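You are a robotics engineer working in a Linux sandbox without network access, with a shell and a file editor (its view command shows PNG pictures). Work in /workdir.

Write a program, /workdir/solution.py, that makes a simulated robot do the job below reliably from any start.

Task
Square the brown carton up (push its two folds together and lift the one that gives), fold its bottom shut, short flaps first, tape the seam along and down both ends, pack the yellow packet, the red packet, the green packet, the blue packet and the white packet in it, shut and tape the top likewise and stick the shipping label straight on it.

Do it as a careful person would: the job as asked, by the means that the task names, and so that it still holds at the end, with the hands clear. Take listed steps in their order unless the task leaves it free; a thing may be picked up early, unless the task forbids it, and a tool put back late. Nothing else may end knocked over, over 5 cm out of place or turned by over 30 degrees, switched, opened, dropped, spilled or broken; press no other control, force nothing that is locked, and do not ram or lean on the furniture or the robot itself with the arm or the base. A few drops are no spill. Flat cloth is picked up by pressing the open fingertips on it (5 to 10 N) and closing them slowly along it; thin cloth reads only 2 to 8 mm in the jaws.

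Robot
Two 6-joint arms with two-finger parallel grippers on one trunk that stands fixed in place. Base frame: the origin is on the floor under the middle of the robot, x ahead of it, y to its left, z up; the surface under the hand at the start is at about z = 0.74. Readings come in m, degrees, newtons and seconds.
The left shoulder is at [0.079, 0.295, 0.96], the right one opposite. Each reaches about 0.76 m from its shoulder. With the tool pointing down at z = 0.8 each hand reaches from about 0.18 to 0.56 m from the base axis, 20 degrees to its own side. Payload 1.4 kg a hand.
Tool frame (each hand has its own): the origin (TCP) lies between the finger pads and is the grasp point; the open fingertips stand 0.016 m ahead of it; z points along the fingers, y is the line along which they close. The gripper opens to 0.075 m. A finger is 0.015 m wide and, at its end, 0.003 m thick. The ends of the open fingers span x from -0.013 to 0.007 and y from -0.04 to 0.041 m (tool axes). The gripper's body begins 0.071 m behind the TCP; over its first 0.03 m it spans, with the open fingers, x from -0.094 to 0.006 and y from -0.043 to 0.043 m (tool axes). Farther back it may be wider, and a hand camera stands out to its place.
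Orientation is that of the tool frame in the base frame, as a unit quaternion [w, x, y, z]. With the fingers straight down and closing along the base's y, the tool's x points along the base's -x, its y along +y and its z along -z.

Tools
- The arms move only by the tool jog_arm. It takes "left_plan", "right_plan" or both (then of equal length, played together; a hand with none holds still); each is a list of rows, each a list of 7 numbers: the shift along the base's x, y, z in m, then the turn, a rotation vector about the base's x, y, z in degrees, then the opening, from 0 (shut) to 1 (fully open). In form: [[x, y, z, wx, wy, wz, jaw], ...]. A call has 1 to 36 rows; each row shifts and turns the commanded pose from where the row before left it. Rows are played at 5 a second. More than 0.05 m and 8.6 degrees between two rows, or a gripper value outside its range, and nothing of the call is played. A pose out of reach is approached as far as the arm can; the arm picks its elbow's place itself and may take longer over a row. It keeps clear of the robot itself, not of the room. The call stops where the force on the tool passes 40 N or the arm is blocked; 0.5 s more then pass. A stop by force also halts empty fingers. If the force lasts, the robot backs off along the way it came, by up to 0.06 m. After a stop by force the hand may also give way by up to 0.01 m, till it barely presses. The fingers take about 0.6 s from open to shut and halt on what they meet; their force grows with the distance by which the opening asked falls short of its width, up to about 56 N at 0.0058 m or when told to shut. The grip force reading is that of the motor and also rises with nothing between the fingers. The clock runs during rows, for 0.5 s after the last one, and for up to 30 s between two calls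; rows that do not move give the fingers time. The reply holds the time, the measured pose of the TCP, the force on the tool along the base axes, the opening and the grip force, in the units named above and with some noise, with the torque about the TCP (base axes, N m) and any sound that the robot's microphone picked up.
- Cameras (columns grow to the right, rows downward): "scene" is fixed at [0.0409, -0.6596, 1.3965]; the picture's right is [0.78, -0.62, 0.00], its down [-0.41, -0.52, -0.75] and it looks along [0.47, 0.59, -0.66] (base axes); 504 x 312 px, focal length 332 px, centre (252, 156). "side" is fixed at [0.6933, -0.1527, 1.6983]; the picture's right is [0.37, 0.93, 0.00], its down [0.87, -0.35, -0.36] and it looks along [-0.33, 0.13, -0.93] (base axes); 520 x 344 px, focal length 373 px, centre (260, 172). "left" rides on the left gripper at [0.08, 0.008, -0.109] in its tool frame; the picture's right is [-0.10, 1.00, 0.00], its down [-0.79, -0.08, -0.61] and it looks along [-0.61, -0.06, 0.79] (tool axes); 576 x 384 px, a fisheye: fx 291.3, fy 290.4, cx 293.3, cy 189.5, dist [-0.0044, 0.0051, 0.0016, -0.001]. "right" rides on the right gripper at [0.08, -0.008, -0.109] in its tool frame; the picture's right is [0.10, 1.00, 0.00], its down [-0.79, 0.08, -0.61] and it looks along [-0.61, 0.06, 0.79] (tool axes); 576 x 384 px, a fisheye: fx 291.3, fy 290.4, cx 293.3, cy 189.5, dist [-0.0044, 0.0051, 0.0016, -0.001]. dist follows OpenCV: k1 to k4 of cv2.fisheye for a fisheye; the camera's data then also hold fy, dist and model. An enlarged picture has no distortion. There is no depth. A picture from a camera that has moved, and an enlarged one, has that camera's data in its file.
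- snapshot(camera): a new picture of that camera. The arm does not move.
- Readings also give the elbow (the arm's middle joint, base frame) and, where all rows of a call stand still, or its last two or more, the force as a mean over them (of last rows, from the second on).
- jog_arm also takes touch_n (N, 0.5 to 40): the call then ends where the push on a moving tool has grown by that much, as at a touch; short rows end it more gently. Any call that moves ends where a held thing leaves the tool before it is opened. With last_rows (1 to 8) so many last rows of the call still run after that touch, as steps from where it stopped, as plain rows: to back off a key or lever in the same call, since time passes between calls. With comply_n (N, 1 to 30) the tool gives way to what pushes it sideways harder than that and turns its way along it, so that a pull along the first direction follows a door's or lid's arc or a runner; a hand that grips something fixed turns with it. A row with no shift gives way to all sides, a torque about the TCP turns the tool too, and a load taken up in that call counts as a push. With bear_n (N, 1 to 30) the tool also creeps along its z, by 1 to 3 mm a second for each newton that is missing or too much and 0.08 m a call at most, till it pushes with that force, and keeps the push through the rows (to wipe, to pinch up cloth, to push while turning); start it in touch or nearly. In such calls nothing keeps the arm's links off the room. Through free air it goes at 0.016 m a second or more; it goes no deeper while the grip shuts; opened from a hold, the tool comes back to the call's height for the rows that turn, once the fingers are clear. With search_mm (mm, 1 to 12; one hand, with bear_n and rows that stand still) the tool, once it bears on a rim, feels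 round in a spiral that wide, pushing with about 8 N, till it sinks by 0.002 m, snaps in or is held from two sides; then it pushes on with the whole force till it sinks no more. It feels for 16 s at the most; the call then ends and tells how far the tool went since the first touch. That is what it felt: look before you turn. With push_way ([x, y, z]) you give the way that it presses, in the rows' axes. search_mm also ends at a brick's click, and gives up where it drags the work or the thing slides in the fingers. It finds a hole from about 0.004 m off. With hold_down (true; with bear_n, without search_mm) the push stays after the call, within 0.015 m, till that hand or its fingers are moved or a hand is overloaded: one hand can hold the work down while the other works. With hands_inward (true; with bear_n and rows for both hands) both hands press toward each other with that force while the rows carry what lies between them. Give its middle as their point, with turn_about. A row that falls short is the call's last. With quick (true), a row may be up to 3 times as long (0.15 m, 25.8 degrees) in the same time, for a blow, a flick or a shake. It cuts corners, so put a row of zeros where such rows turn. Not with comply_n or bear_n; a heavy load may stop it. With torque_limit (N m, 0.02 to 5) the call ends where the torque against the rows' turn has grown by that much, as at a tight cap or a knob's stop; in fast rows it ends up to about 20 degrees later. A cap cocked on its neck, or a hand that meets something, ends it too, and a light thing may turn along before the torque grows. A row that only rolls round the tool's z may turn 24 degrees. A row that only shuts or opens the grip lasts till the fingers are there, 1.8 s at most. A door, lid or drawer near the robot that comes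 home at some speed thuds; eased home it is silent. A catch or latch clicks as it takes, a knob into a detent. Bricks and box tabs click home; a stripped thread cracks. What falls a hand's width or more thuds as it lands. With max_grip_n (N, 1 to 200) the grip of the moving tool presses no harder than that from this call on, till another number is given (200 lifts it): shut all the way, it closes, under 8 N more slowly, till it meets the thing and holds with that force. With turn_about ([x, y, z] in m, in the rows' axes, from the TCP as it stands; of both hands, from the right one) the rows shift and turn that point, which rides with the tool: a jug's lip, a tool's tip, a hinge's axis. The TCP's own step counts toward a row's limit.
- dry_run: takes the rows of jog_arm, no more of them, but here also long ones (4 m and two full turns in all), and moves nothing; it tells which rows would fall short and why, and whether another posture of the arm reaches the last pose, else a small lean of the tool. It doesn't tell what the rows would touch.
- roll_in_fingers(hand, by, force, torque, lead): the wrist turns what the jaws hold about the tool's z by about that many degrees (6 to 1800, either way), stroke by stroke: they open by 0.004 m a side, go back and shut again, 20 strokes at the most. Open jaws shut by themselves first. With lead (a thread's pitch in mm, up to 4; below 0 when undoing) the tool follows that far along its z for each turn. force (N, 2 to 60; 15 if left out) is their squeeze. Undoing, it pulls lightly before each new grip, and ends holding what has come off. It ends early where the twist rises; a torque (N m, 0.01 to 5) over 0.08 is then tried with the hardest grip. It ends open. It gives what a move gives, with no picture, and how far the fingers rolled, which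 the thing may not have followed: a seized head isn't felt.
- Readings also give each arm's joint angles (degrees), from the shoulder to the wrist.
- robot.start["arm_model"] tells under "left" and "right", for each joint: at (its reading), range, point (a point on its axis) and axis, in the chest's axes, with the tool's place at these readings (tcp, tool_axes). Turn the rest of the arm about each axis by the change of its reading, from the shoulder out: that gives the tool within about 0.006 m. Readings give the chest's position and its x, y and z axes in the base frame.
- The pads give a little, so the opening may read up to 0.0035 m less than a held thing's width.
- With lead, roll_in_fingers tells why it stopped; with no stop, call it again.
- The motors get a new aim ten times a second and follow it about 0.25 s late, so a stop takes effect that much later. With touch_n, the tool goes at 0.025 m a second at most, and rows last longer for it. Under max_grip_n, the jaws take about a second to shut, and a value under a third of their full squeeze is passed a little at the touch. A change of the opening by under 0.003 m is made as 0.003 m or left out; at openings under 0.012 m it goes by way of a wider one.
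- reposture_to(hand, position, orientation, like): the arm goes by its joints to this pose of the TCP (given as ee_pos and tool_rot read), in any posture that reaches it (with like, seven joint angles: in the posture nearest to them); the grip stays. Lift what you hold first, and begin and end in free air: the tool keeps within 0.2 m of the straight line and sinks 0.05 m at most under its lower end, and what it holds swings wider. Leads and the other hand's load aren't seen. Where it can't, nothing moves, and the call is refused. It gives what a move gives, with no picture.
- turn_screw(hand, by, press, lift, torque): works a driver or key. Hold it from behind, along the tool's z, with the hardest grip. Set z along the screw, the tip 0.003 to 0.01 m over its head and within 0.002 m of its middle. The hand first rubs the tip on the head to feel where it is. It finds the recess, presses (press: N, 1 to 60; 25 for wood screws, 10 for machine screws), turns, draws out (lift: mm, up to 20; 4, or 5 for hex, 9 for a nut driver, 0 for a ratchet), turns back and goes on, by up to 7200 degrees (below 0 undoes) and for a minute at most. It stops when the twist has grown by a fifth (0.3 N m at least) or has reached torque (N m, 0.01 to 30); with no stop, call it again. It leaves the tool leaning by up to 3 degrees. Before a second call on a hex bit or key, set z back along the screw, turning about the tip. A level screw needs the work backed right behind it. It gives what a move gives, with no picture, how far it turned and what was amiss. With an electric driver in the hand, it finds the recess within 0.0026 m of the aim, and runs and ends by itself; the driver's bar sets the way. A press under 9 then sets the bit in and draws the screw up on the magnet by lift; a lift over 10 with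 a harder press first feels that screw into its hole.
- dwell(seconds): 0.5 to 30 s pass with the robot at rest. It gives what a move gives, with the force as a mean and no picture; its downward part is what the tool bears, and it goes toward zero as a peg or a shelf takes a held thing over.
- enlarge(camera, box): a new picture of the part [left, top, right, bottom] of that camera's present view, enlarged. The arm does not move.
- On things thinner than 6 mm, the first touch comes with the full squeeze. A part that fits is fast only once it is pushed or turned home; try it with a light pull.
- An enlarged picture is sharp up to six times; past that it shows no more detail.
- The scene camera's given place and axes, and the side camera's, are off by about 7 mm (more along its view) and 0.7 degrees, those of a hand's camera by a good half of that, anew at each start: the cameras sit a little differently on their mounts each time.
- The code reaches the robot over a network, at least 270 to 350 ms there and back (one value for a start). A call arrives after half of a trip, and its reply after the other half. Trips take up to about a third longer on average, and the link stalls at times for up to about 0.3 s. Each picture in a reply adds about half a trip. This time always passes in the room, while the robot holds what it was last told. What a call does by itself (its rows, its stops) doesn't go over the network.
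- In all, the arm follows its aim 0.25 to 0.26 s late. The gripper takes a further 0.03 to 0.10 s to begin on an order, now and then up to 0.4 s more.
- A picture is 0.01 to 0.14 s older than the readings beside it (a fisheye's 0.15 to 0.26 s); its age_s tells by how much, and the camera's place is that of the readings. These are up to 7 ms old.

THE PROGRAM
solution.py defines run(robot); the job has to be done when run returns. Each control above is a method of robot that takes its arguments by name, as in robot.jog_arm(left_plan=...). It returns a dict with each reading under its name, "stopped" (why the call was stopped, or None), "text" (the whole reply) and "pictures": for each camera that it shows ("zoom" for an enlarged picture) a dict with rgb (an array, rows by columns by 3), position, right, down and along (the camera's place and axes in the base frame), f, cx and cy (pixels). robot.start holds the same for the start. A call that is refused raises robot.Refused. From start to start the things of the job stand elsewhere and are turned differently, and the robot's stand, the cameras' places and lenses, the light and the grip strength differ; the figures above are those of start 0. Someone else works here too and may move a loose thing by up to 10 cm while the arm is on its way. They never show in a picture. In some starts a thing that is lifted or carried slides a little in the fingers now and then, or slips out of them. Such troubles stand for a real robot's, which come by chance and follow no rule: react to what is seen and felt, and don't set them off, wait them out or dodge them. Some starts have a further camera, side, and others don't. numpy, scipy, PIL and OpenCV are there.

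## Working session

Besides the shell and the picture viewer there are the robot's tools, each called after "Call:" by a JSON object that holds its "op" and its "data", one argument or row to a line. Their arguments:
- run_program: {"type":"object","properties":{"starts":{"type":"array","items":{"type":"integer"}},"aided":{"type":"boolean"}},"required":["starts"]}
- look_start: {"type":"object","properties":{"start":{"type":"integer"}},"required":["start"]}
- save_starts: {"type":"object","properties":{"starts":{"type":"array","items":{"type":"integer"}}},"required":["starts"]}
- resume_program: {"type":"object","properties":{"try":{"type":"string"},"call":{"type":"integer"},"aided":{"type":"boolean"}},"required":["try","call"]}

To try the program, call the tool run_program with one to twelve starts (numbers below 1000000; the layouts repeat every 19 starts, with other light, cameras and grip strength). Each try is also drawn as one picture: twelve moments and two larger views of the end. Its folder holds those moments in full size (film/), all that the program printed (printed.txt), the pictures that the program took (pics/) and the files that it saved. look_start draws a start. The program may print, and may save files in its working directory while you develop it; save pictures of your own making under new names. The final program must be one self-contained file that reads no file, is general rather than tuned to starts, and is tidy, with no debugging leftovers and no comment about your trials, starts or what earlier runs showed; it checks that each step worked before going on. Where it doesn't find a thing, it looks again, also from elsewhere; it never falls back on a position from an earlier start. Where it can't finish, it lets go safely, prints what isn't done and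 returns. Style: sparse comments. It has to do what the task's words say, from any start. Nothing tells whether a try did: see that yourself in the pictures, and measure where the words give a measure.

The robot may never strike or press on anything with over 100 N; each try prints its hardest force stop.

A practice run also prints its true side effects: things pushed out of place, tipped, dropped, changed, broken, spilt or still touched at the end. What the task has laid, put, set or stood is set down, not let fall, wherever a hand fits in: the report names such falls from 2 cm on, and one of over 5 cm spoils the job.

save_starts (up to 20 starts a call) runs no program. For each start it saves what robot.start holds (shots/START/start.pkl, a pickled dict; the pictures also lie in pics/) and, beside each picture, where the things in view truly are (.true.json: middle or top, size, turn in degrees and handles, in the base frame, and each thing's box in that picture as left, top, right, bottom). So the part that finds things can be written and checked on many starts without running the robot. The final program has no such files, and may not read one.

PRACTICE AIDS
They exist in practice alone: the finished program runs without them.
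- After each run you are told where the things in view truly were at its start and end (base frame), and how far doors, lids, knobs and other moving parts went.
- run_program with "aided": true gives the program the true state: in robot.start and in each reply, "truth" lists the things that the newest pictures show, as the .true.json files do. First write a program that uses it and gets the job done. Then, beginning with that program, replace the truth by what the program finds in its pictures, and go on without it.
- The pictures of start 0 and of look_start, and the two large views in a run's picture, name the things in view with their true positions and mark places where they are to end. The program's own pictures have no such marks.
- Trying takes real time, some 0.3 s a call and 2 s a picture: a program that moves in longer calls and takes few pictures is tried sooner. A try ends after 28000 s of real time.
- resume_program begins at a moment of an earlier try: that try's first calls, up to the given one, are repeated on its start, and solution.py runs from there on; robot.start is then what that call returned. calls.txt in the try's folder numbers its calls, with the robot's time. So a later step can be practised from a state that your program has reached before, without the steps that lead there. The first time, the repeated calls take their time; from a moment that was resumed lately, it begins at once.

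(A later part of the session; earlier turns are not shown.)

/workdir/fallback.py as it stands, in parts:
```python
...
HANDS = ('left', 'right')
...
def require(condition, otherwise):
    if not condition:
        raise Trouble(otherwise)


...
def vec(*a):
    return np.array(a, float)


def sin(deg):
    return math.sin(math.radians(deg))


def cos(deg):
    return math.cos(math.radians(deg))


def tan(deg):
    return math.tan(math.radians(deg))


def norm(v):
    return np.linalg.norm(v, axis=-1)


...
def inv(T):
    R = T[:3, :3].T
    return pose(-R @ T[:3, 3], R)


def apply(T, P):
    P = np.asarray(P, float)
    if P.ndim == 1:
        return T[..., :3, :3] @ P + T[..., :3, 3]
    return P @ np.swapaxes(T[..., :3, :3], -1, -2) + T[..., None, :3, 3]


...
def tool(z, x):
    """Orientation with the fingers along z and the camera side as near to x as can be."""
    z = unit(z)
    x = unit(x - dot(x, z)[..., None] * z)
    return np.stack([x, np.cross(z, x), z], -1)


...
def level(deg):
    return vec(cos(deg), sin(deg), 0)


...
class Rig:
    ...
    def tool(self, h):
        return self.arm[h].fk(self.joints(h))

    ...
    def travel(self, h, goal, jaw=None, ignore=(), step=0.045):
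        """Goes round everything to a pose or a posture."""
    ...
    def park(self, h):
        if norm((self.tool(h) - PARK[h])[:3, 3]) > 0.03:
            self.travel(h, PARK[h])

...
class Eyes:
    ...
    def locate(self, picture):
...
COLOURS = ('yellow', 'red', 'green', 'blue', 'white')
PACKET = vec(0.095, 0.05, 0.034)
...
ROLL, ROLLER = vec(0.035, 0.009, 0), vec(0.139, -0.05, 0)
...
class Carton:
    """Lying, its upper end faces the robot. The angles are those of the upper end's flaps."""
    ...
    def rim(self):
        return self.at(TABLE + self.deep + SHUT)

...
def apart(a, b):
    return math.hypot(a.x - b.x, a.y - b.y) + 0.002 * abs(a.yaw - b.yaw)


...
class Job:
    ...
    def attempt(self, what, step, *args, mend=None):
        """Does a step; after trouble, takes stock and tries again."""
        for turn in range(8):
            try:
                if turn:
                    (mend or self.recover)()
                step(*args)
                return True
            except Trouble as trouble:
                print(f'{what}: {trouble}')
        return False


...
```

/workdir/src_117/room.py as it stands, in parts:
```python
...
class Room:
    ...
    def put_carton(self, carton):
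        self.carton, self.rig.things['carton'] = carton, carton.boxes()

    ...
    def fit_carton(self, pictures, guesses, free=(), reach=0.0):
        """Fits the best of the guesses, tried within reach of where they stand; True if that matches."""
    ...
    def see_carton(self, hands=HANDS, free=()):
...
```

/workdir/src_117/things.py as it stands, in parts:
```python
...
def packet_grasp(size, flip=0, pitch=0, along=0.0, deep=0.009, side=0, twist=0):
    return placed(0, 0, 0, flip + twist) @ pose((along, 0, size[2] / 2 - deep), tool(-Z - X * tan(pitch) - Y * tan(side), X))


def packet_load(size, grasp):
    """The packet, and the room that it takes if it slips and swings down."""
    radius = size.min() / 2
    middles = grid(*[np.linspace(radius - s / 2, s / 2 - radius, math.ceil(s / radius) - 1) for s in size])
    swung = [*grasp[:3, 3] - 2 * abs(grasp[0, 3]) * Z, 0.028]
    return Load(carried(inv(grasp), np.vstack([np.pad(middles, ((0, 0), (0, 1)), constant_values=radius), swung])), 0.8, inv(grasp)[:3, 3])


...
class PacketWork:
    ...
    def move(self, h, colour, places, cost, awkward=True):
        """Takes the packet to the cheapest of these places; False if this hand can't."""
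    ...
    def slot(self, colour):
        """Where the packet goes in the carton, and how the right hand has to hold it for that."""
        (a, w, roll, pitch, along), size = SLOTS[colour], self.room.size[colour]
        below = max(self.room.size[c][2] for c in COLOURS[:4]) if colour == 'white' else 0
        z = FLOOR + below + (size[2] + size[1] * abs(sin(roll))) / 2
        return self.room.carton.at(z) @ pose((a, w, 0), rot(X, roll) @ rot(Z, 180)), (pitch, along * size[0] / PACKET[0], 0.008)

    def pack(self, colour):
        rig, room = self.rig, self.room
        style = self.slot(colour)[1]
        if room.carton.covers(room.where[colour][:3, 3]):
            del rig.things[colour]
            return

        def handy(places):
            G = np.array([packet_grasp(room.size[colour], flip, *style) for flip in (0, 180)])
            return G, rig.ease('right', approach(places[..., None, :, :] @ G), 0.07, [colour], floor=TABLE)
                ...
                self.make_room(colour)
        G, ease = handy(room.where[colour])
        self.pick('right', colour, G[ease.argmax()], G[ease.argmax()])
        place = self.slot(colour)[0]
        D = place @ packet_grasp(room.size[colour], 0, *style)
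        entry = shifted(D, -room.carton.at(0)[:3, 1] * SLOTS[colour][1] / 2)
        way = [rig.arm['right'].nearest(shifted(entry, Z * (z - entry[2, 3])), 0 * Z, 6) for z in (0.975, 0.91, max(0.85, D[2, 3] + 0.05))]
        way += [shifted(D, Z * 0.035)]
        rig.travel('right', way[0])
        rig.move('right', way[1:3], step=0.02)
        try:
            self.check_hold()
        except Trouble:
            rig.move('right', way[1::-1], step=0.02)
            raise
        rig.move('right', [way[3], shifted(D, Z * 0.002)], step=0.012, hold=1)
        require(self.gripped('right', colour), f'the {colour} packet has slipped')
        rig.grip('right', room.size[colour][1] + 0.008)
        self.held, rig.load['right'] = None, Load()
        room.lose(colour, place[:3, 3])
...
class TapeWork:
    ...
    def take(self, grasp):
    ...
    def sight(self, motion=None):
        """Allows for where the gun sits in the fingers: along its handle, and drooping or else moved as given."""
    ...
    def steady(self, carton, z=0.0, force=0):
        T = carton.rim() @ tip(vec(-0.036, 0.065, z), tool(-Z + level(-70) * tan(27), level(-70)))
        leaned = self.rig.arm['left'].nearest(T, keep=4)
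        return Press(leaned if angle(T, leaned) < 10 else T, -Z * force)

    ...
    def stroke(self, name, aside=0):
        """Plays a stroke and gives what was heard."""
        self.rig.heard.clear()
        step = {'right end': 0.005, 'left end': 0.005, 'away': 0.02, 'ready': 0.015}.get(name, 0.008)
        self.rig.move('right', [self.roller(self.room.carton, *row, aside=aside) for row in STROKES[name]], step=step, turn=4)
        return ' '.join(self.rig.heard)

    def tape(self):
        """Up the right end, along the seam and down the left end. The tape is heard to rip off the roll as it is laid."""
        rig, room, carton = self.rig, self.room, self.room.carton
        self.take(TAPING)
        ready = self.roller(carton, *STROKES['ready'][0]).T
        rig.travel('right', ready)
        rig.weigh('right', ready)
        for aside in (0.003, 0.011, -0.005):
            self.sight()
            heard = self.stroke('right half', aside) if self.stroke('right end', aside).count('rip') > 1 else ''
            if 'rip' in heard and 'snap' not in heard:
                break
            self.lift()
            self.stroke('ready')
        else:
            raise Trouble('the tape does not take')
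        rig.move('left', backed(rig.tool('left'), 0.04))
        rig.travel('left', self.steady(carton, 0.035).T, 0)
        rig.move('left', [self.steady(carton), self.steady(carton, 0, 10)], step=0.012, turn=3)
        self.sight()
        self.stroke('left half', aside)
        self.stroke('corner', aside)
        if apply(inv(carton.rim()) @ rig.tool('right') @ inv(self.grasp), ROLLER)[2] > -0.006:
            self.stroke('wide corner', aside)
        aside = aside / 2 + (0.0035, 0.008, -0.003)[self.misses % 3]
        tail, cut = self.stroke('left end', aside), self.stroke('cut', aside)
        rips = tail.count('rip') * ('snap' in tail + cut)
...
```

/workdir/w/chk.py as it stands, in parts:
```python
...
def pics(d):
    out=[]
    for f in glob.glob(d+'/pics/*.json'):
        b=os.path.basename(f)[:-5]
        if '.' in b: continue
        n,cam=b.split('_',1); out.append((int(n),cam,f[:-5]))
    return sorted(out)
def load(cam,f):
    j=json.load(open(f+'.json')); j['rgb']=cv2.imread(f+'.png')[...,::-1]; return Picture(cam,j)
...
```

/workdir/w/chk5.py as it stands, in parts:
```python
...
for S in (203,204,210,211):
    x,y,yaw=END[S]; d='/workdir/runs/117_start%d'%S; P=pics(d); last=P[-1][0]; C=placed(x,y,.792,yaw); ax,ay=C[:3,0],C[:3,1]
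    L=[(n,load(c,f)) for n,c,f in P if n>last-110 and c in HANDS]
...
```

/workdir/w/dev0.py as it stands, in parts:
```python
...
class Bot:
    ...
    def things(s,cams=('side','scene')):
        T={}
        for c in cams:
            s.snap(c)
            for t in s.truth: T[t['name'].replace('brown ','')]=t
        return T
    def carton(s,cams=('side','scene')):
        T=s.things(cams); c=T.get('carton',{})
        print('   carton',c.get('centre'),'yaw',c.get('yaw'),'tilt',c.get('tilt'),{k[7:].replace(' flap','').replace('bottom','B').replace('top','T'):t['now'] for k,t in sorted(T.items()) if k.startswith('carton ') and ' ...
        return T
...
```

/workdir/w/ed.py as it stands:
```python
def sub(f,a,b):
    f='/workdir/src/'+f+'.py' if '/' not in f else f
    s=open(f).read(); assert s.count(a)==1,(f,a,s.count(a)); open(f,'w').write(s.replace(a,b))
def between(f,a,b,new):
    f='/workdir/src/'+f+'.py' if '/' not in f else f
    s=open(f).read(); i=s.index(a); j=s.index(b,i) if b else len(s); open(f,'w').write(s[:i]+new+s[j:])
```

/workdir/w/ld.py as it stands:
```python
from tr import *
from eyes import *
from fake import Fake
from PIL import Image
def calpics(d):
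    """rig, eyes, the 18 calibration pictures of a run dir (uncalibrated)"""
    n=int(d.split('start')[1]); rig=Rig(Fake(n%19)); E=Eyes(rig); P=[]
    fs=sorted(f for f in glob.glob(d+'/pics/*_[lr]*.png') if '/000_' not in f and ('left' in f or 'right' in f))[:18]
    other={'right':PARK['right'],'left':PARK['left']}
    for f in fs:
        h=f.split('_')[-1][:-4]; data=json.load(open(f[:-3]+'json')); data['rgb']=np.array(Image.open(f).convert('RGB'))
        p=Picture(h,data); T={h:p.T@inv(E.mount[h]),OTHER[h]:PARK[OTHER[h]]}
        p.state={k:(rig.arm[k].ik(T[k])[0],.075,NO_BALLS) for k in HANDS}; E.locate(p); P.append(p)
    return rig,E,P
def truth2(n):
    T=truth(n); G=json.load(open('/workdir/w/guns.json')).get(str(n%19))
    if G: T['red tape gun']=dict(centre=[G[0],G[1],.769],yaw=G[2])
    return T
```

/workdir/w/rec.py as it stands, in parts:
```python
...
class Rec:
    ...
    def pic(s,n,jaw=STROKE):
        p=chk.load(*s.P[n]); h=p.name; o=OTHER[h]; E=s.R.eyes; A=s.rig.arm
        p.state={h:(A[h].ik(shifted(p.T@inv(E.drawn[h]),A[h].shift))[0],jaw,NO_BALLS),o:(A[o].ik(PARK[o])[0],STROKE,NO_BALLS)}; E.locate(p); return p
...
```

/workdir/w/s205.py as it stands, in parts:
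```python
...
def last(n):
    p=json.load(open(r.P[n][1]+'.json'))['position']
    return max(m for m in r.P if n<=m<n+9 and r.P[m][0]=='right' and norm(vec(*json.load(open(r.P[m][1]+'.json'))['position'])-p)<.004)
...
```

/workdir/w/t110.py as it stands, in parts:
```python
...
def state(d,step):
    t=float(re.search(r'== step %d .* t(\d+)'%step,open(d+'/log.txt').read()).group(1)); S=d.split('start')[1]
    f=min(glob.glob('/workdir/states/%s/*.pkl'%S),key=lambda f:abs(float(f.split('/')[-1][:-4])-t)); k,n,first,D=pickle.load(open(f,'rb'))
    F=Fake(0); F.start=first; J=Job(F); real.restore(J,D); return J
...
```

Call:
{"op": "save_starts", "data": {
  "starts": [200,201,202,203,204,206,208,209,210,211]
}}

```text
shots/200: start.pkl, pics/000_scene.true.json, pics/000_right.true.json, pics/000_left.true.json, pics/000_side.true.json
shots/201: start.pkl, pics/000_scene.true.json, pics/000_right.true.json, pics/000_left.true.json, pics/000_side.true.json
shots/202: start.pkl, pics/000_scene.true.json, pics/000_right.true.json, pics/000_left.true.json, pics/000_side.true.json
shots/203: start.pkl, pics/000_scene.true.json, pics/000_right.true.json, pics/000_left.true.json, pics/000_side.true.json
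shots/204: start.pkl, pics/000_scene.true.json, pics/000_right.true.json, pics/000_left.true.json, pics/000_side.true.json
shots/206: start.pkl, pics/000_scene.true.json, pics/000_right.true.json, pics/000_left.true.json, pics/000_side.true.json
shots/208: start.pkl, pics/000_scene.true.json, pics/000_right.true.json, pics/000_left.true.json, pics/000_side.true.json
shots/209: start.pkl, pics/000_scene.true.json, pics/000_right.true.json, pics/000_left.true.json, pics/000_side.true.json
shots/210: start.pkl, pics/000_scene.true.json, pics/000_right.true.json, pics/000_left.true.json, pics/000_side.true.json
shots/211: start.pkl, pics/000_scene.true.json, pics/000_right.true.json, pics/000_left.true.json, pics/000_side.true.json
```

```bash
cd /workdir/w; diff -r ../src ../src_117 -x __pycache__ && echo src same; grep -n -A3 "^def apart" ../src/*.py; head -12 ../src/things.py ../src/room.py | grep import; cat > /tmp/e.py <<'E'
from ed import *
sub('things',"tool(-Z + level(-70) * tan(27), level(-70))","tool(-Z + level(-70) * tan(33), level(-70))")
sub('things',"""        self.sight()
        self.stroke('left half', aside)
        self.stroke('corner', aside)
        if apply(inv(carton.rim()) @ rig.tool('right') @ inv(self.grasp), ROLLER)[2] > -0.006:
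            self.stroke('wide corner', aside)
        aside = aside / 2 + (0.0035, 0.008, -0.003)[self.misses % 3]
        tail, cut = self.stroke('left end', aside), self.stroke('cut', aside)
        rips = tail.count('rip') * ('snap' in tail + cut)
        self.misses += rips < 2
""","""        self.sight()
        shift = (0, 0.0045, -0.0065)[self.misses % 3]
        seam = self.stroke('left half', aside + shift)
        self.stroke('corner', aside + shift)
        if apply(inv(carton.rim()) @ rig.tool('right') @ inv(self.grasp), ROLLER)[2] > -0.006:
            self.stroke('wide corner', aside + shift)
        aside = aside / 2 + 0.0035 + shift
        tail, cut = self.stroke('left end', aside), self.stroke('cut', aside)
        rips = tail.count('rip') * ('snap' in tail + cut)
        self.misses += rips < 2 or seam.count('rip') < 4
""")
sub('things',"""        rig.travel('right', way[0])
        rig.move('right', way[1:3], step=0.02)
""","""        rig.travel('right', way[0])
        self.check_carton()
        rig.move('right', way[1:3], step=0.02)
""")
sub('things',"""    def pack(self, colour):
""","""    def check_carton(self):
        \"\"\"Makes sure that the carton still stands under the right hand; in doubt the left hand looks too.\"\"\"
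        room, believed = self.room, self.room.carton
        if not room.fit_carton([room.eyes.take('right')], [believed]) or apart(believed, room.carton) > 0.02:
            room.put_carton(believed)
            require(apart(believed, room.see_carton(['left', 'left'])) < 0.02, 'the carton has moved')
            self.rig.park('left')
        room.put_carton(believed)

    def pack(self, colour):
""")
sub('job',"for turn in range(8):","for turn in range(10):")
E
PYTHONPATH=. python3 /tmp/e.py
cat > cc.py <<'E'
from rec import *
S=int(sys.argv[1]); d='/workdir/runs/117_start%d'%S
L=[(n,c,vec(*json.load(open(f+'.json'))['position'])) for n,c,f in chk.pics(d) if n>0 and c in HANDS]
L=[a for a,b in zip(L,L[1:]) if norm(a[2]-b[2])>.006]
r=Rec(S,[a[0] for a in (L[18:36] if S==207 else L[:18])]); R=r.R; J=r.J
for c in COLOURS: r.rig.things.pop(c,None)
W=[]
for k,(n,c,p) in enumerate(L):
    if c=='right' and k>40:
        T=chk.load(*r.P[n]).T@inv(R.eyes.drawn['right'])
        if abs(T[2,3]-.975)<.012 and norm(T[:2,3]-(.43,-.17))<.13 and T[2,2]<-.8 and (p-T[:3,3])[0]<0 and (p-T[:3,3])[1]>0: W.append(k)
g=Carton(.435,-.165,-41,standing=True,floored=True); out=[]
ok=R.fit_carton([r.pic(L[k][0],.058) for k in W[:4]],[g],(),.03); c0=R.carton; rng=np.random.default_rng(S)
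import room as roomm; f0=roomm.fit; Q=[]
def fit(*a,**k): v=f0(*a,**k); Q.append(v[1]); return v
roomm.fit=fit; miss=[]
for k in W:
    p=r.pic(L[k][0],.05); T=p.T@inv(R.eyes.mount['right']); R.put_carton(c0)
    col=min(COLOURS,key=lambda c:norm((J.packets.slot(c)[0]@packet_grasp(PACKET,0,*J.packets.slot(c)[1])-T)[:2,3]))
    p.state['right']=(p.state['right'][0],.05,packet_load(PACKET,packet_grasp(PACKET,0,*J.packets.slot(col)[1])).balls); R.eyes.locate(p)
    ok=R.fit_carton([p],[c0]); out.append('%d%s q%.2f d%.0f'%(L[k][0],col[0],Q[-1],1000*apart(c0,R.carton)))
    for dist in(.04,.06,.09):
        a=rng.uniform(0,360); b=replace(c0,x=c0.x+dist*cos(a),y=c0.y+dist*sin(a)); R.put_carton(b); miss.append(R.fit_carton([p],[b]) and apart(b,R.carton)<.02)
print(S,real.cs(c0)[:18],' | '.join(out),'undetected',sum(miss),'of',len(miss))
E
nproc; for s in 200 201 202 203 204 205 206 207 208 209 210 211; do echo $s; done | OMP_NUM_THREADS=1 timeout 500 xargs -P 4 -n 1 python3 cc.py 2>&1 | grep -v "^agree"
```

```text
src same
../src/carton.py:116:def apart(a, b):
../src/carton.py-117-    return math.hypot(a.x - b.x, a.y - b.y) + 0.002 * abs(a.yaw - b.yaw)
../src/carton.py-118-
../src/carton.py-119-
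from carton import *
from sight import *
2
203 (0.427 -0.166 -40  637y q0.73 d4 | 687r q0.72 d2 | 737g q0.60 d3 | 805b q0.63 d5 | 856w q0.57 d1 undetected 1 of 15
201 (0.426 -0.161 -40  647y q0.70 d1 | 740r q0.71 d2 | 790g q0.68 d3 | 852w q0.60 d1 | 915w q0.53 d5 undetected 0 of 15
200 (0.425 -0.161 -41  604y q0.58 d6 | 674r q0.57 d4 | 747g q0.70 d0 | 814w q0.59 d6 | 885w q0.53 d1 | 977y q0.31 d0 undetected 1 of 18
202 (0.433 -0.164 -40  510y q0.74 d2 | 579r q0.73 d2 | 648w q0.65 d1 | 697b q0.79 d1 | 761w q0.67 d3 undetected 0 of 15
204 (0.425 -0.169 -40  536y q0.78 d4 | 586r q0.71 d2 | 648g q0.74 d4 | 771b q0.79 d2 | 815w q0.59 d5 undetected 0 of 15
207 (0.428 -0.135 -39  641y q0.61 d11 | 710r q0.59 d12 | 772g q0.56 d4 | 817w q0.50 d0 | 938r q0.07 d0 undetected 0 of 15
206 (0.431 -0.173 -41  453y q0.72 d11 | 505r q0.71 d4 | 587g q0.71 d4 | 632b q0.81 d3 | 684w q0.59 d7 undetected 3 of 15
205 (0.432 -0.167 -41  994y q0.73 d2 | 1074r q0.61 d3 | 1129g q0.58 d5 | 1197b q0.69 d5 | 1301w q0.49 d0 undetected 4 of 15
210 (0.426 -0.163 -40  477y q0.75 d4 | 547r q0.74 d3 | 609w q0.60 d0 | 722w q0.65 d4 | 791w q0.46 d0 undetected 1 of 15
208 (0.438 -0.173 -41  570y q0.75 d10 | 621r q0.71 d1 | 677g q0.57 d2 | 748b q0.65 d0 | 798w q0.59 d10 undetected 1 of 15
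209 (0.432 -0.172 -40  619y q0.69 d1 | 729r q0.73 d4 | 774w q0.58 d3 | 824w q0.64 d2 | 886w q0.54 d2 undetected 0 of 15
211 (0.435 -0.170 -40  585y q0.62 d10 | 652r q0.56 d5 | 697g q0.62 d7 | 771b q0.74 d2 | 826w q0.50 d9 undetected 0 of 15
```

```bash
cd /workdir/w; cmp ../solution.py ../fallback.py && echo "solution = fallback"; diff -r ../src ../src_117 -x __pycache__; python3 build.py /tmp/new.py; sed -n 1,80p sim.py | cut -c1-220
```

```text
solution = fallback
diff -r -x __pycache__ ../src/job.py ../src_117/job.py
130c130
<         for turn in range(10):
---
>         for turn in range(8):
diff -r -x __pycache__ ../src/things.py ../src_117/things.py
188,196d187
<     def check_carton(self):
<         """Makes sure that the carton still stands under the right hand; in doubt the left hand looks too."""
<         room, believed = self.room, self.room.carton
<         if not room.fit_carton([room.eyes.take('right')], [believed]) or apart(believed, room.carton) > 0.02:
<             room.put_carton(believed)
<             require(apart(believed, room.see_carton(['left', 'left'])) < 0.02, 'the carton has moved')
<             self.rig.park('left')
<         room.put_carton(believed)
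< 
222d212
<         self.check_carton()
390c380
<         T = carton.rim() @ tip(vec(-0.036, 0.065, z), tool(-Z + level(-70) * tan(33), level(-70)))
---
>         T = carton.rim() @ tip(vec(-0.036, 0.065, z), tool(-Z + level(-70) * tan(27), level(-70)))
426,428c416,417
<         shift = (0, 0.0045, -0.0065)[self.misses % 3]
<         seam = self.stroke('left half', aside + shift)
<         self.stroke('corner', aside + shift)
---
>         self.stroke('left half', aside)
>         self.stroke('corner', aside)
430,431c419,420
<             self.stroke('wide corner', aside + shift)
<         aside = aside / 2 + 0.0035 + shift
---
>             self.stroke('wide corner', aside)
>         aside = aside / 2 + (0.0035, 0.008, -0.003)[self.misses % 3]
434c423
<         self.misses += rips < 2 or seam.count('rip') < 4
---
>         self.misses += rips < 2
2560 lines; unused: ['run']
undefined: []
long lines: []
"""kinematic rehearsal of the whole job: beliefs are truth"""
from ld import *
import job, room, carton, things, geo, rig as rigm
from job import *
def gunof(n):
    T=truth2(n)
    if 'red tape gun' in T: t=T['red tape gun']; return placed(*t['centre'],t['yaw'])
    c=T['brown carton']; p=apply(placed(*c['centre'],c['yaw']),vec(.29,0,0)); return placed(p[0]-.02,p[1]-.085,.769,4)
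EDGE={4:.312,18:.316,3:.264,5:.264,10:.264,2:.216,6:.216}
def fuzz(R,r,n):
    g=np.random.default_rng(n); U=g.uniform
    R.edge=g.choice((.16,.16,.16,.21,.21,.26,.31)); R.wood=g.choice((.15,.2,.25,.3,.3,.35)); R.right_edge=R.wood-.9; o=vec(R.edge,R.wood)
    for _ in range(3000):
        r.things={}; at=lambda x,y,z,yaw:placed(o[0]+x,o[1]+y,z,yaw)
        R.put_carton(Carton(o[0]+U(.125,.24),o[1]+U(-.5,-.44),U(-100,-55) if U()<.5 else U(-95,-85),shear=87)); R.put('gun',at(U(.16,.3),U(-.79,-.75),.769,U(-14,24)))
        R.put('label',at(U(.35,.44),U(-.17,-.105),.815,U(-120,-58)))
        for c,(x,y) in zip(COLOURS,((.09,-.18),(.1,-.06),(.23,-.185),(.25,-.05),(.365,-.33))): R.put(c,at(x+U(-.05,.05),y+U(-.045,.045),.757,U(0,360) if c!='white' else U(-115,-65)))
        r.things['leaflet']=[Box(at(U(.42,.5),U(-.53,-.35),TABLE,U(-12,9))@LEAFLET_SLOPE@pose((0.15,0,-0.045)),(0.32,0.44,0.1))]
        pts={k:np.vstack([np.vstack(outline(b)) for b in B]) for k,B in r.things.items() if k!='leaflet'}
        if all(b.distance(pts[k]).min()>.002 for k in pts for k2,B in r.things.items() if k2!=k for b in B) and min(norm(R.where['white'][:2,3]-(.06,y)) for y in(.3,-.3))<.66: return
    raise SystemExit('no layout')
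def setup(n):
    seed,n=n,n%19
    f=Fake(n); J=Job(f); R=J.room; T=truth2(n); r=J.rig
    R.edge=EDGE.get(n,.16); R.put('gun',gunof(n)); R.wood={0:.3,1:.352,2:.304,3:.2,4:.296,6:.196,7:.196,8:.344,9:.3,10:.352}.get(n,round((T['shipping label']['centre'][1]+.145)/.05)*.05); R.wood=max(R.wood,.2); R.right_e
    for c in COLOURS: t=T[c+' packet']; R.put(c,placed(*t['centre'],t['yaw']))
    t=T['shipping label']; R.put('label',placed(*t['centre'],t['yaw']))
    t=T['brown carton']; p=apply(placed(*t['centre'],t['yaw']),X*.0855); R.put_carton(Carton(p[0],p[1],t['yaw'],shear=87))
    r.things['leaflet']=[Box(placed(max(T['white packet']['centre'][0]+.06,R.edge+.43),R.wood-.49,TABLE,0)@LEAFLET_SLOPE@pose((0.15,0,-0.045)),(0.32,0.44,0.1))]; del r.things['unexplored']
    D=pickle.load(open('/workdir/states/survey%d.pkl'%n,'rb')); R.edge,R.wood,R.right_edge=(D['room'][k] for k in('edge','wood','right_edge')); r.things['leaflet']=D['rig']['things']['leaflet']; R.put('gun',D['room']['wh
    if seed>=1000: fuzz(R,r,seed)
    R.again=R.pick_out=lambda *a:True; R.fit_carton=lambda p,g,*a:R.put_carton(g[0]) or True; J.tape.sight=lambda *a:None; r.weigh=lambda *a:None; things.fit=lambda p,f,v,s:(vec(*v),1); things.coloured=lambda *a:1; J.pac
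    r.grip0=r.grip
    def grip(h,jaw,force=None,hold=3):
        if jaw==0 and force: jaw={13:.05,200:.022}.get(force,.003)
        r.grip0(h,jaw,force,hold); return jaw
    r.grip=grip
    return f,J
def wrapfits():
    f0=carton.first_that_fits
    def f1(options,ease,enough,what):
        o=f0(options,ease,enough,what); e=ease(o)
        if e<enough: LOG.append('%s %.0f'%(what[:12],e))
        return o
    carton.first_that_fits=things.first_that_fits=f1
LOG=[]
_req=carton.require
def _r(ok,msg):
    if not any(w in msg for w in ('not flat under','does not go down')): _req(ok,msg)
carton.require=things.require=_r
if __name__=='__main__':
  import traceback; wrapfits()
  for n in map(int,sys.argv[1:]):
    f,J=setup(n); LOG.clear(); t0=time.process_time(); ts=[]
    for o,name in((J.packets,'pick'),(J.carton,'slide'),(J.carton,'drag')):
        def w(*a,g=getattr(o,name),name=name): LOG.append(a[0][0]+a[1][0].upper() if name=='pick' else name+'(%.2f %.2f %.0f)'%(a[0][-1].x,a[0][-1].y,a[0][-1].yaw)); return g(*a)
        setattr(o,name,w)
    for k,(what,step,*a) in enumerate(J.steps()[1:]):
        for turn in range(3):
            try:
                if turn: J.recover()
                step(*a); ts.append(round(f.t)); LOG.append('|'); break
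            except Trouble as e: print(n,'FAIL' if turn==2 else 'retry',what,':',e,[l.name+':%d'%l.lineno for l in traceback.extract_tb(e.__traceback__)[1:]])
        else: break
    print(n,'e%.2f w%.2f'%(J.room.edge,J.room.wood),' '.join(LOG),'t',ts[-1:], 'cpu %.0f'%(time.process_time()-t0),flush=True)
```

```bash
cd /workdir/w; sed 's/R.fit_carton=lambda p,g,\*a:R.put_carton(g\[0\]) or True/R.fit_carton=lambda p,g,*a:R.put_carton(g[0]) or bool(a)/' sim.py > simd.py; grep -c "or bool(a)" simd.py; export OMP_NUM_THREADS=1; (timeout 540 python3 simd.py 0 1 2 3 4 5 6 7 8 9 > /tmp/s1.txt 2>&1 &  timeout 540 python3 simd.py 10 11 12 13 14 15 16 17 18 > /tmp/s2.txt 2>&1; wait); cut -c1-330 /tmp/s1.txt /tmp/s2.txt
```

```text
1
0 e0.16 w0.30 | lG lW | | | | | slide(0.42 -0.18 -75) | | rY | lR rR | lG rG | lB rB | lW rW | | | | | | t [1043] cpu 23
1 e0.16 w0.35 | | | slide(0.41 -0.18 -80) | | | slide(0.41 -0.18 -75) | | lY rY | lR rR | lG rG | lB rB | lW rW | | | | | | t [1064] cpu 24
2 e0.22 w0.30 | lG rW lW | | slide(0.41 -0.18 -80) | | | slide(0.42 -0.18 -75) | | lY rY | lR rR | lG rG | lB rB | lW rW | | | | | | t [1137] cpu 27
3 e0.26 w0.20 | lY lG rW lW | | | | | slide(0.42 -0.18 -75) | | rY | rR | lG rG | lB rB | lW rW | | | | | | t [1068] cpu 24
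4 e0.31 w0.30 | lY rW lW | | | | | slide(0.42 -0.18 -75) | | lY rY | lR rR | lG rG | lB rB | lW rW | | | | | | t [1114] cpu 24
5 e0.26 w0.20 | lY lG rW lW | | | | | slide(0.42 -0.18 -75) | | rY | rR | lG rG | lB rB | lW rW | | | | | | t [1100] cpu 24
6 e0.21 w0.20 | lY lG rW lW | | slide(0.47 -0.28 -80) | | | slide(0.42 -0.18 -75) | | lY rY | rR | lG rG | lB rB | lW rW | | | | | | t [1118] cpu 26
7 e0.16 w0.20 | lW | drag(0.33 -0.26 -94) | slide(0.36 -0.28 -90) | | | slide(0.39 -0.18 -75) | | lY rY | rR | rG | lB rB | lW rW | tape it 8 slide(0.42 -0.16 -45) | | slide(0.35 -0.24 -40) | | | t [1090] cpu 32
8 e0.16 w0.34 | lW | | slide(0.41 -0.18 -80) | | | slide(0.42 -0.18 -75) | | rY | lR rR | lG rG | lB rB | lW rW | | | | | | t [1045] cpu 24
9 e0.16 w0.30 | lW | | slide(0.39 -0.22 -80) | | | slide(0.42 -0.18 -75) | | rY | lR rR | lG rG | lB rB | lW rW | | | | | | t [1039] cpu 22
10 e0.26 w0.35 | lY rW lW | | | | | slide(0.42 -0.16 -75) | | rY | lR rR | lG rG | lB rB | lW rW | | | | | | t [1083] cpu 23
11 e0.21 w0.30 | lY rW lW | | | | | slide(0.42 -0.18 -75) | | lY rY | lR rR | lG rG | lB rB | lW rW | | | | | | t [1101] cpu 24
12 e0.16 w0.30 | | | slide(0.39 -0.22 -80) | | | slide(0.42 -0.18 -75) | | lY rY | lR rR | lG rG | lB rB | lW rW | | | | | | t [1055] cpu 26
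13 e0.16 w0.25 | lG rW lW | | slide(0.36 -0.24 -90) | | | slide(0.42 -0.18 -75) | | lY rY | lR rR | rG | lB rB | lW rW | | | | | | t [1123] cpu 32
14 e0.21 w0.25 | lG rW lW | | slide(0.36 -0.24 -90) | | | slide(0.42 -0.18 -75) | | lY rY | rR | lG rG | lB rB | lW rW | | | | | | t [1089] cpu 31
15 e0.17 w0.15 | lY lG lW | | slide(0.36 -0.28 -90) | | | slide(0.42 -0.18 -70) | | lY rY | lR rR | lG rG | lB rB | lW rW | | | slide(0.39 -0.26 -40) | | | t [1144] cpu 38
16 e0.16 w0.25 | lW | drag(0.38 -0.20 -65) | slide(0.39 -0.22 -80) | | | slide(0.42 -0.18 -75) | | lY rY | lR rR | lG rG | lB rB | lW rW | | | | | | t [1055] cpu 28
17 e0.22 w0.36 | lG lW | | slide(0.41 -0.18 -80) | | | slide(0.42 -0.16 -75) | | rY | lR rR | lG rG | lB rB | lW rW | | | | | | t [1092] cpu 24
18 e0.32 w0.15 | lY lG rW lW | drag(0.47 -0.28 -90) | | | | slide(0.42 -0.18 -75) | | rY | lR rR | lG rG | lB rB | lW rW | | | | | | t [1126] cpu 22
```

```bash
cd /workdir/w; python3 build.py; cmp ../solution.py /tmp/new.py && echo built; rm -rf ../src_122; cp -r ../src ../src_122; cp ../solution.py ../v122.py
```

```text
2560 lines; unused: ['run']
undefined: []
long lines: []
built
```

Call:
{"op": "run_program", "data": {
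  "starts": [212,213,214,215,216,217,218,219,220,221,222,223],
  "aided": false
}}

```text
start 212: the program ran to its end; ended at 1728 s after 942 calls; force stops 0; side effects: none; picture: runs/123_start212/film.png
truly, at the start (base frame, m): yellow packet middle [0.308, 0.021, 0.757], turned -112.0 degrees; brown carton inside top [0.41, -0.18, 0.828], turned -90.0 degrees; red packet middle [0.329, 0.141, 0.757], turned -51.0 degrees; green packet middle [0.418, -0.001, 0.757], turned 178.0 degrees; blue packet middle [0.511, 0.062, 0.757], turned -84.0 degrees; white packet middle [0.648, -0.167, 0.757], turned -111.0 degrees; shipping label middle [0.65, 0.065, 0.815], turned -90.0 degrees; brown carton left bottom flap middle [0.365, -0.145, 0.749], turned to 0.0 degrees (shut 90.0, open 0.0); brown carton front bottom flap middle [0.361, -0.18, 0.742], turned to 0.0 degrees (shut 90.0, open 0.0); brown carton left wall middle [0.455, -0.145, 0.749], turned to 2.0 degrees (shut 90.0, open 0.0); brown carton back bottom flap middle [0.361, -0.35, 0.752], turned to 0.0 degrees (shut 90.0, open 0.0); black pommel middle [0.543, 0.398, 0.754], turned 180.0 degrees; guide bush middle [0.543, 0.46, 0.749], turned -90.0 degrees; plunger middle [0.543, 0.53, 0.786], turned -90.0 degrees; brown carton right bottom flap middle [0.365, -0.385, 0.745], turned to -0.0 degrees (shut 90.0, open 0.0); brown carton back wall middle [0.455, -0.35, 0.752], turned to 178.0 degrees (shut 90.0, open 0.0)
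truly, at the end (base frame, m): brown carton middle [0.51, -0.113, 0.792], turned -41.0 degrees; yellow packet middle [0.521, -0.196, 0.764], turned 139.0 degrees; brown carton inside top [0.452, -0.179, 0.748], turned -41.0 degrees; red packet middle [0.477, -0.243, 0.764], turned 139.0 degrees; green packet middle [0.445, -0.131, 0.764], turned 139.0 degrees; blue packet middle [0.401, -0.178, 0.764], turned 139.0 degrees; white packet middle [0.457, -0.185, 0.798], turned 139.0 degrees; shipping label middle [0.43, -0.215, 0.845], turned -131.0 degrees; red tape gun middle [0.465, -0.57, 0.769], turned 5.0 degrees; brown carton back wall middle [0.4, -0.248, 0.792], turned to 92.3 degrees (shut 90.0, open 0.0); brown carton back top flap middle [0.428, -0.216, 0.843], turned to 90.2 degrees (shut 90.0, open 0.0); guide bush middle [0.543, 0.46, 0.749], turned -90.0 degrees; plunger middle [0.543, 0.53, 0.786], turned -90.0 degrees; black pommel middle [0.543, 0.398, 0.754], turned 180.0 degrees; brown carton back bottom flap middle [0.428, -0.216, 0.742], turned to 90.0 degrees (shut 90.0, open 0.0); brown carton left top flap middle [0.397, -0.128, 0.839], turned to 89.9 degrees (shut 90.0, open 0.0)
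truly, parts that move: brown carton left bottom flap turns from 90 (shut) to 0 (open) degrees: 0 at the start, 0 to 123.2 on the way, 89.7 at the end; brown carton front bottom flap turns from 90 (shut) to 0 (open) degrees: 0 at the start, -1.5 to 90.3 on the way, 90 at the end; brown carton left wall turns from 90 (shut) to 0 (open) degrees: 2 at the start, 2 to 135 on the way, 87.7 at the end; brown carton back bottom flap turns from 90 (shut) to 0 (open) degrees: 0 at the start, -7.9 to 90.3 on the way, 90 at the end; brown carton right bottom flap turns from 90 (shut) to 0 (open) degrees: -0 at the start, -0 to 120.3 on the way, 89.7 at the end; brown carton back wall turns from 90 (shut) to 0 (open) degrees: 178 at the start, 45 to 178 on the way, 92.3 at the end; brown carton back top flap turns from 90 (shut) to 0 (open) degrees: 0 at the start, -0.8 to 90.3 on the way, 90.2 at the end; brown carton left top flap turns from 90 (shut) to 0 (open) degrees: 0 at the start, 0 to 106.2 on the way, 89.9 at the end
making room: the green packet has moved

start 213: the program ran to its end; ended at 1969 s after 1084 calls; force stops 0; side effects: none; picture: runs/123_start213/film.png
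truly, at the start (base frame, m): brown carton middle [0.446, -0.067, 0.742], turned -57.0 degrees; yellow packet middle [0.403, 0.17, 0.757], turned -82.0 degrees; brown carton inside top [0.409, -0.091, 0.828], turned -57.0 degrees; red packet middle [0.551, 0.263, 0.757], turned -97.0 degrees; green packet middle [0.506, 0.14, 0.757], turned 127.0 degrees; blue packet middle [0.406, 0.273, 0.757], turned -180.0 degrees; white packet middle [0.679, -0.049, 0.757], turned 74.0 degrees; shipping label middle [0.661, 0.161, 0.815], turned -68.0 degrees; brown carton back bottom flap middle [0.462, -0.26, 0.752], turned to 0.0 degrees (shut 90.0, open 0.0); red tape gun middle [0.518, -0.46, 0.769], turned 7.0 degrees; brown carton right bottom flap middle [0.484, -0.287, 0.745], turned to -0.0 degrees (shut 90.0, open 0.0); brown carton front bottom flap middle [0.368, -0.118, 0.742], turned to 0.0 degrees (shut 90.0, open 0.0); brown carton back wall middle [0.54, -0.208, 0.752], turned to 178.0 degrees (shut 90.0, open 0.0); brown carton left bottom flap middle [0.352, -0.087, 0.749], turned to 0.0 degrees (shut 90.0, open 0.0); black pommel middle [0.593, 0.498, 0.754], turned 180.0 degrees; guide bush middle [0.593, 0.56, 0.749], turned -90.0 degrees
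truly, at the end (base frame, m): brown carton middle [0.517, -0.113, 0.792], turned -41.0 degrees; yellow packet middle [0.527, -0.195, 0.764], turned 139.0 degrees; brown carton inside top [0.461, -0.179, 0.748], turned -41.0 degrees; red packet middle [0.483, -0.244, 0.764], turned -42.0 degrees; green packet middle [0.447, -0.123, 0.764], turned -42.0 degrees; blue packet middle [0.409, -0.18, 0.764], turned 138.0 degrees; white packet middle [0.461, -0.185, 0.798], turned -41.0 degrees; shipping label middle [0.436, -0.212, 0.845], turned -129.0 degrees; brown carton back wall middle [0.409, -0.249, 0.792], turned to 92.2 degrees (shut 90.0, open 0.0); brown carton back top flap middle [0.437, -0.216, 0.843], turned to 90.1 degrees (shut 90.0, open 0.0); red tape gun middle [0.514, -0.461, 0.769], turned 8.0 degrees; brown carton back bottom flap middle [0.437, -0.216, 0.742], turned to 90.0 degrees (shut 90.0, open 0.0); brown carton left top flap middle [0.404, -0.129, 0.839], turned to 89.9 degrees (shut 90.0, open 0.0); black pommel middle [0.593, 0.498, 0.754], turned 180.0 degrees; guide bush middle [0.593, 0.56, 0.749], turned -90.0 degrees; brown carton front top flap middle [0.489, -0.146, 0.843], turned to 90.1 degrees (shut 90.0, open 0.0)
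truly, parts that move: brown carton back bottom flap turns from 90 (shut) to 0 (open) degrees: 0 at the start, -8.5 to 90.3 on the way, 90 at the end; brown carton right bottom flap turns from 90 (shut) to 0 (open) degrees: -0 at the start, -0.1 to 117.2 on the way, 89.7 at the end; brown carton front bottom flap turns from 90 (shut) to 0 (open) degrees: 0 at the start, -1.5 to 90.3 on the way, 90 at the end; brown carton back wall turns from 90 (shut) to 0 (open) degrees: 178 at the start, 45 to 178 on the way, 92.2 at the end; brown carton left bottom flap turns from 90 (shut) to 0 (open) degrees: 0 at the start, -0.1 to 114 on the way, 89.7 at the end; brown carton left wall turns from 90 (shut) to 0 (open) degrees: 2 at the start, 2 to 135 on the way, 87.8 at the end; brown carton left top flap turns from 90 (shut) to 0 (open) degrees: 0 at the start, -0.4 to 105.7 on the way, 89.9 at the end; brown carton front top flap turns from 90 (shut) to 0 (open) degrees: 0 at the start, -8.2 to 90.3 on the way, 90.1 at the end

start 214: the program ran to its end; ended at 1795 s after 937 calls; force stops 0; side effects: none; picture: runs/123_start214/film.png
truly, at the start (base frame, m): brown carton middle [0.415, -0.193, 0.742], turned -93.0 degrees; yellow packet middle [0.315, 0.009, 0.757], turned 111.0 degrees; brown carton inside top [0.371, -0.191, 0.828], turned -93.0 degrees; red packet middle [0.354, 0.14, 0.757], turned 165.0 degrees; green packet middle [0.471, 0.009, 0.757], turned 63.0 degrees; blue packet middle [0.453, 0.129, 0.757], turned -85.0 degrees; white packet middle [0.639, -0.169, 0.757], turned -111.0 degrees; shipping label middle [0.706, 0.071, 0.815], turned -119.0 degrees; brown carton left bottom flap middle [0.327, -0.153, 0.749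], turned to 0.0 degrees (shut 90.0, open 0.0); brown carton left wall middle [0.417, -0.158, 0.749], turned to 2.0 degrees (shut 90.0, open 0.0); brown carton front bottom flap middle [0.321, -0.188, 0.742], turned to 0.0 degrees (shut 90.0, open 0.0); brown carton left top flap middle [0.507, -0.163, 0.749], turned to 0.0 degrees (shut 90.0, open 0.0); brown carton front top flap middle [0.509, -0.199, 0.742], turned to 0.0 degrees (shut 90.0, open 0.0); brown carton back bottom flap middle [0.312, -0.357, 0.752], turned to 0.0 degrees (shut 90.0, open 0.0); brown carton back wall middle [0.405, -0.363, 0.752], turned to 178.0 degrees (shut 90.0, open 0.0); brown carton back top flap middle [0.499, -0.368, 0.752], turned to 0.0 degrees (shut 90.0, open 0.0)
truly, at the end (base frame, m): brown carton middle [0.516, -0.121, 0.792], turned -39.0 degrees; yellow packet middle [0.536, -0.206, 0.764], turned 142.0 degrees; brown carton inside top [0.462, -0.188, 0.748], turned -39.0 degrees; red packet middle [0.498, -0.258, 0.764], turned 141.0 degrees; green packet middle [0.461, -0.146, 0.764], turned -38.0 degrees; blue packet middle [0.416, -0.193, 0.764], turned 143.0 degrees; white packet middle [0.474, -0.198, 0.798], turned 142.0 degrees; shipping label middle [0.438, -0.223, 0.845], turned -128.0 degrees; brown carton back wall middle [0.413, -0.26, 0.792], turned to 92.3 degrees (shut 90.0, open 0.0); brown carton back top flap middle [0.44, -0.227, 0.843], turned to 90.1 degrees (shut 90.0, open 0.0); guide bush middle [0.543, 0.46, 0.749], turned -90.0 degrees; plunger middle [0.543, 0.53, 0.786], turned -90.0 degrees; black pommel middle [0.543, 0.398, 0.754], turned 180.0 degrees; red tape gun middle [0.525, -0.592, 0.769], turned 4.0 degrees; brown carton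 left top flap middle [0.404, -0.14, 0.839], turned to 89.9 degrees (shut 90.0, open 0.0); brown carton back bottom flap middle [0.44, -0.227, 0.742], turned to 90.0 degrees (shut 90.0, open 0.0)
truly, parts that move: brown carton left bottom flap turns from 90 (shut) to 0 (open) degrees: 0 at the start, 0 to 114 on the way, 89.7 at the end; brown carton left wall turns from 90 (shut) to 0 (open) degrees: 2 at the start, 2 to 135 on the way, 87.7 at the end; brown carton front bottom flap turns from 90 (shut) to 0 (open) degrees: 0 at the start, -1.5 to 90.3 on the way, 90 at the end; brown carton left top flap turns from 90 (shut) to 0 (open) degrees: 0 at the start, 0 to 107.8 on the way, 89.9 at the end; brown carton front top flap turns from 90 (shut) to 0 (open) degrees: 0 at the start, -8.3 to 90.3 on the way, 90.1 at the end; brown carton back bottom flap turns from 90 (shut) to 0 (open) degrees: 0 at the start, -8.3 to 90.3 on the way, 90 at the end; brown carton back wall turns from 90 (shut) to 0 (open) degrees: 178 at the start, 45 to 178 on the way, 92.3 at the end; brown carton back top flap turns from 90 (shut) to 0 (open) degrees: 0 at the start, -0.6 to 90.3 on the way, 90.1 at the end
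making room: stopped in row 3 (left hand): the held thing left the tool; the commanded pose is now the measured one

start 215: the program ran to its end; ended at 1922 s after 1030 calls; force stops 0; side effects: none; picture: runs/123_start215/film.png
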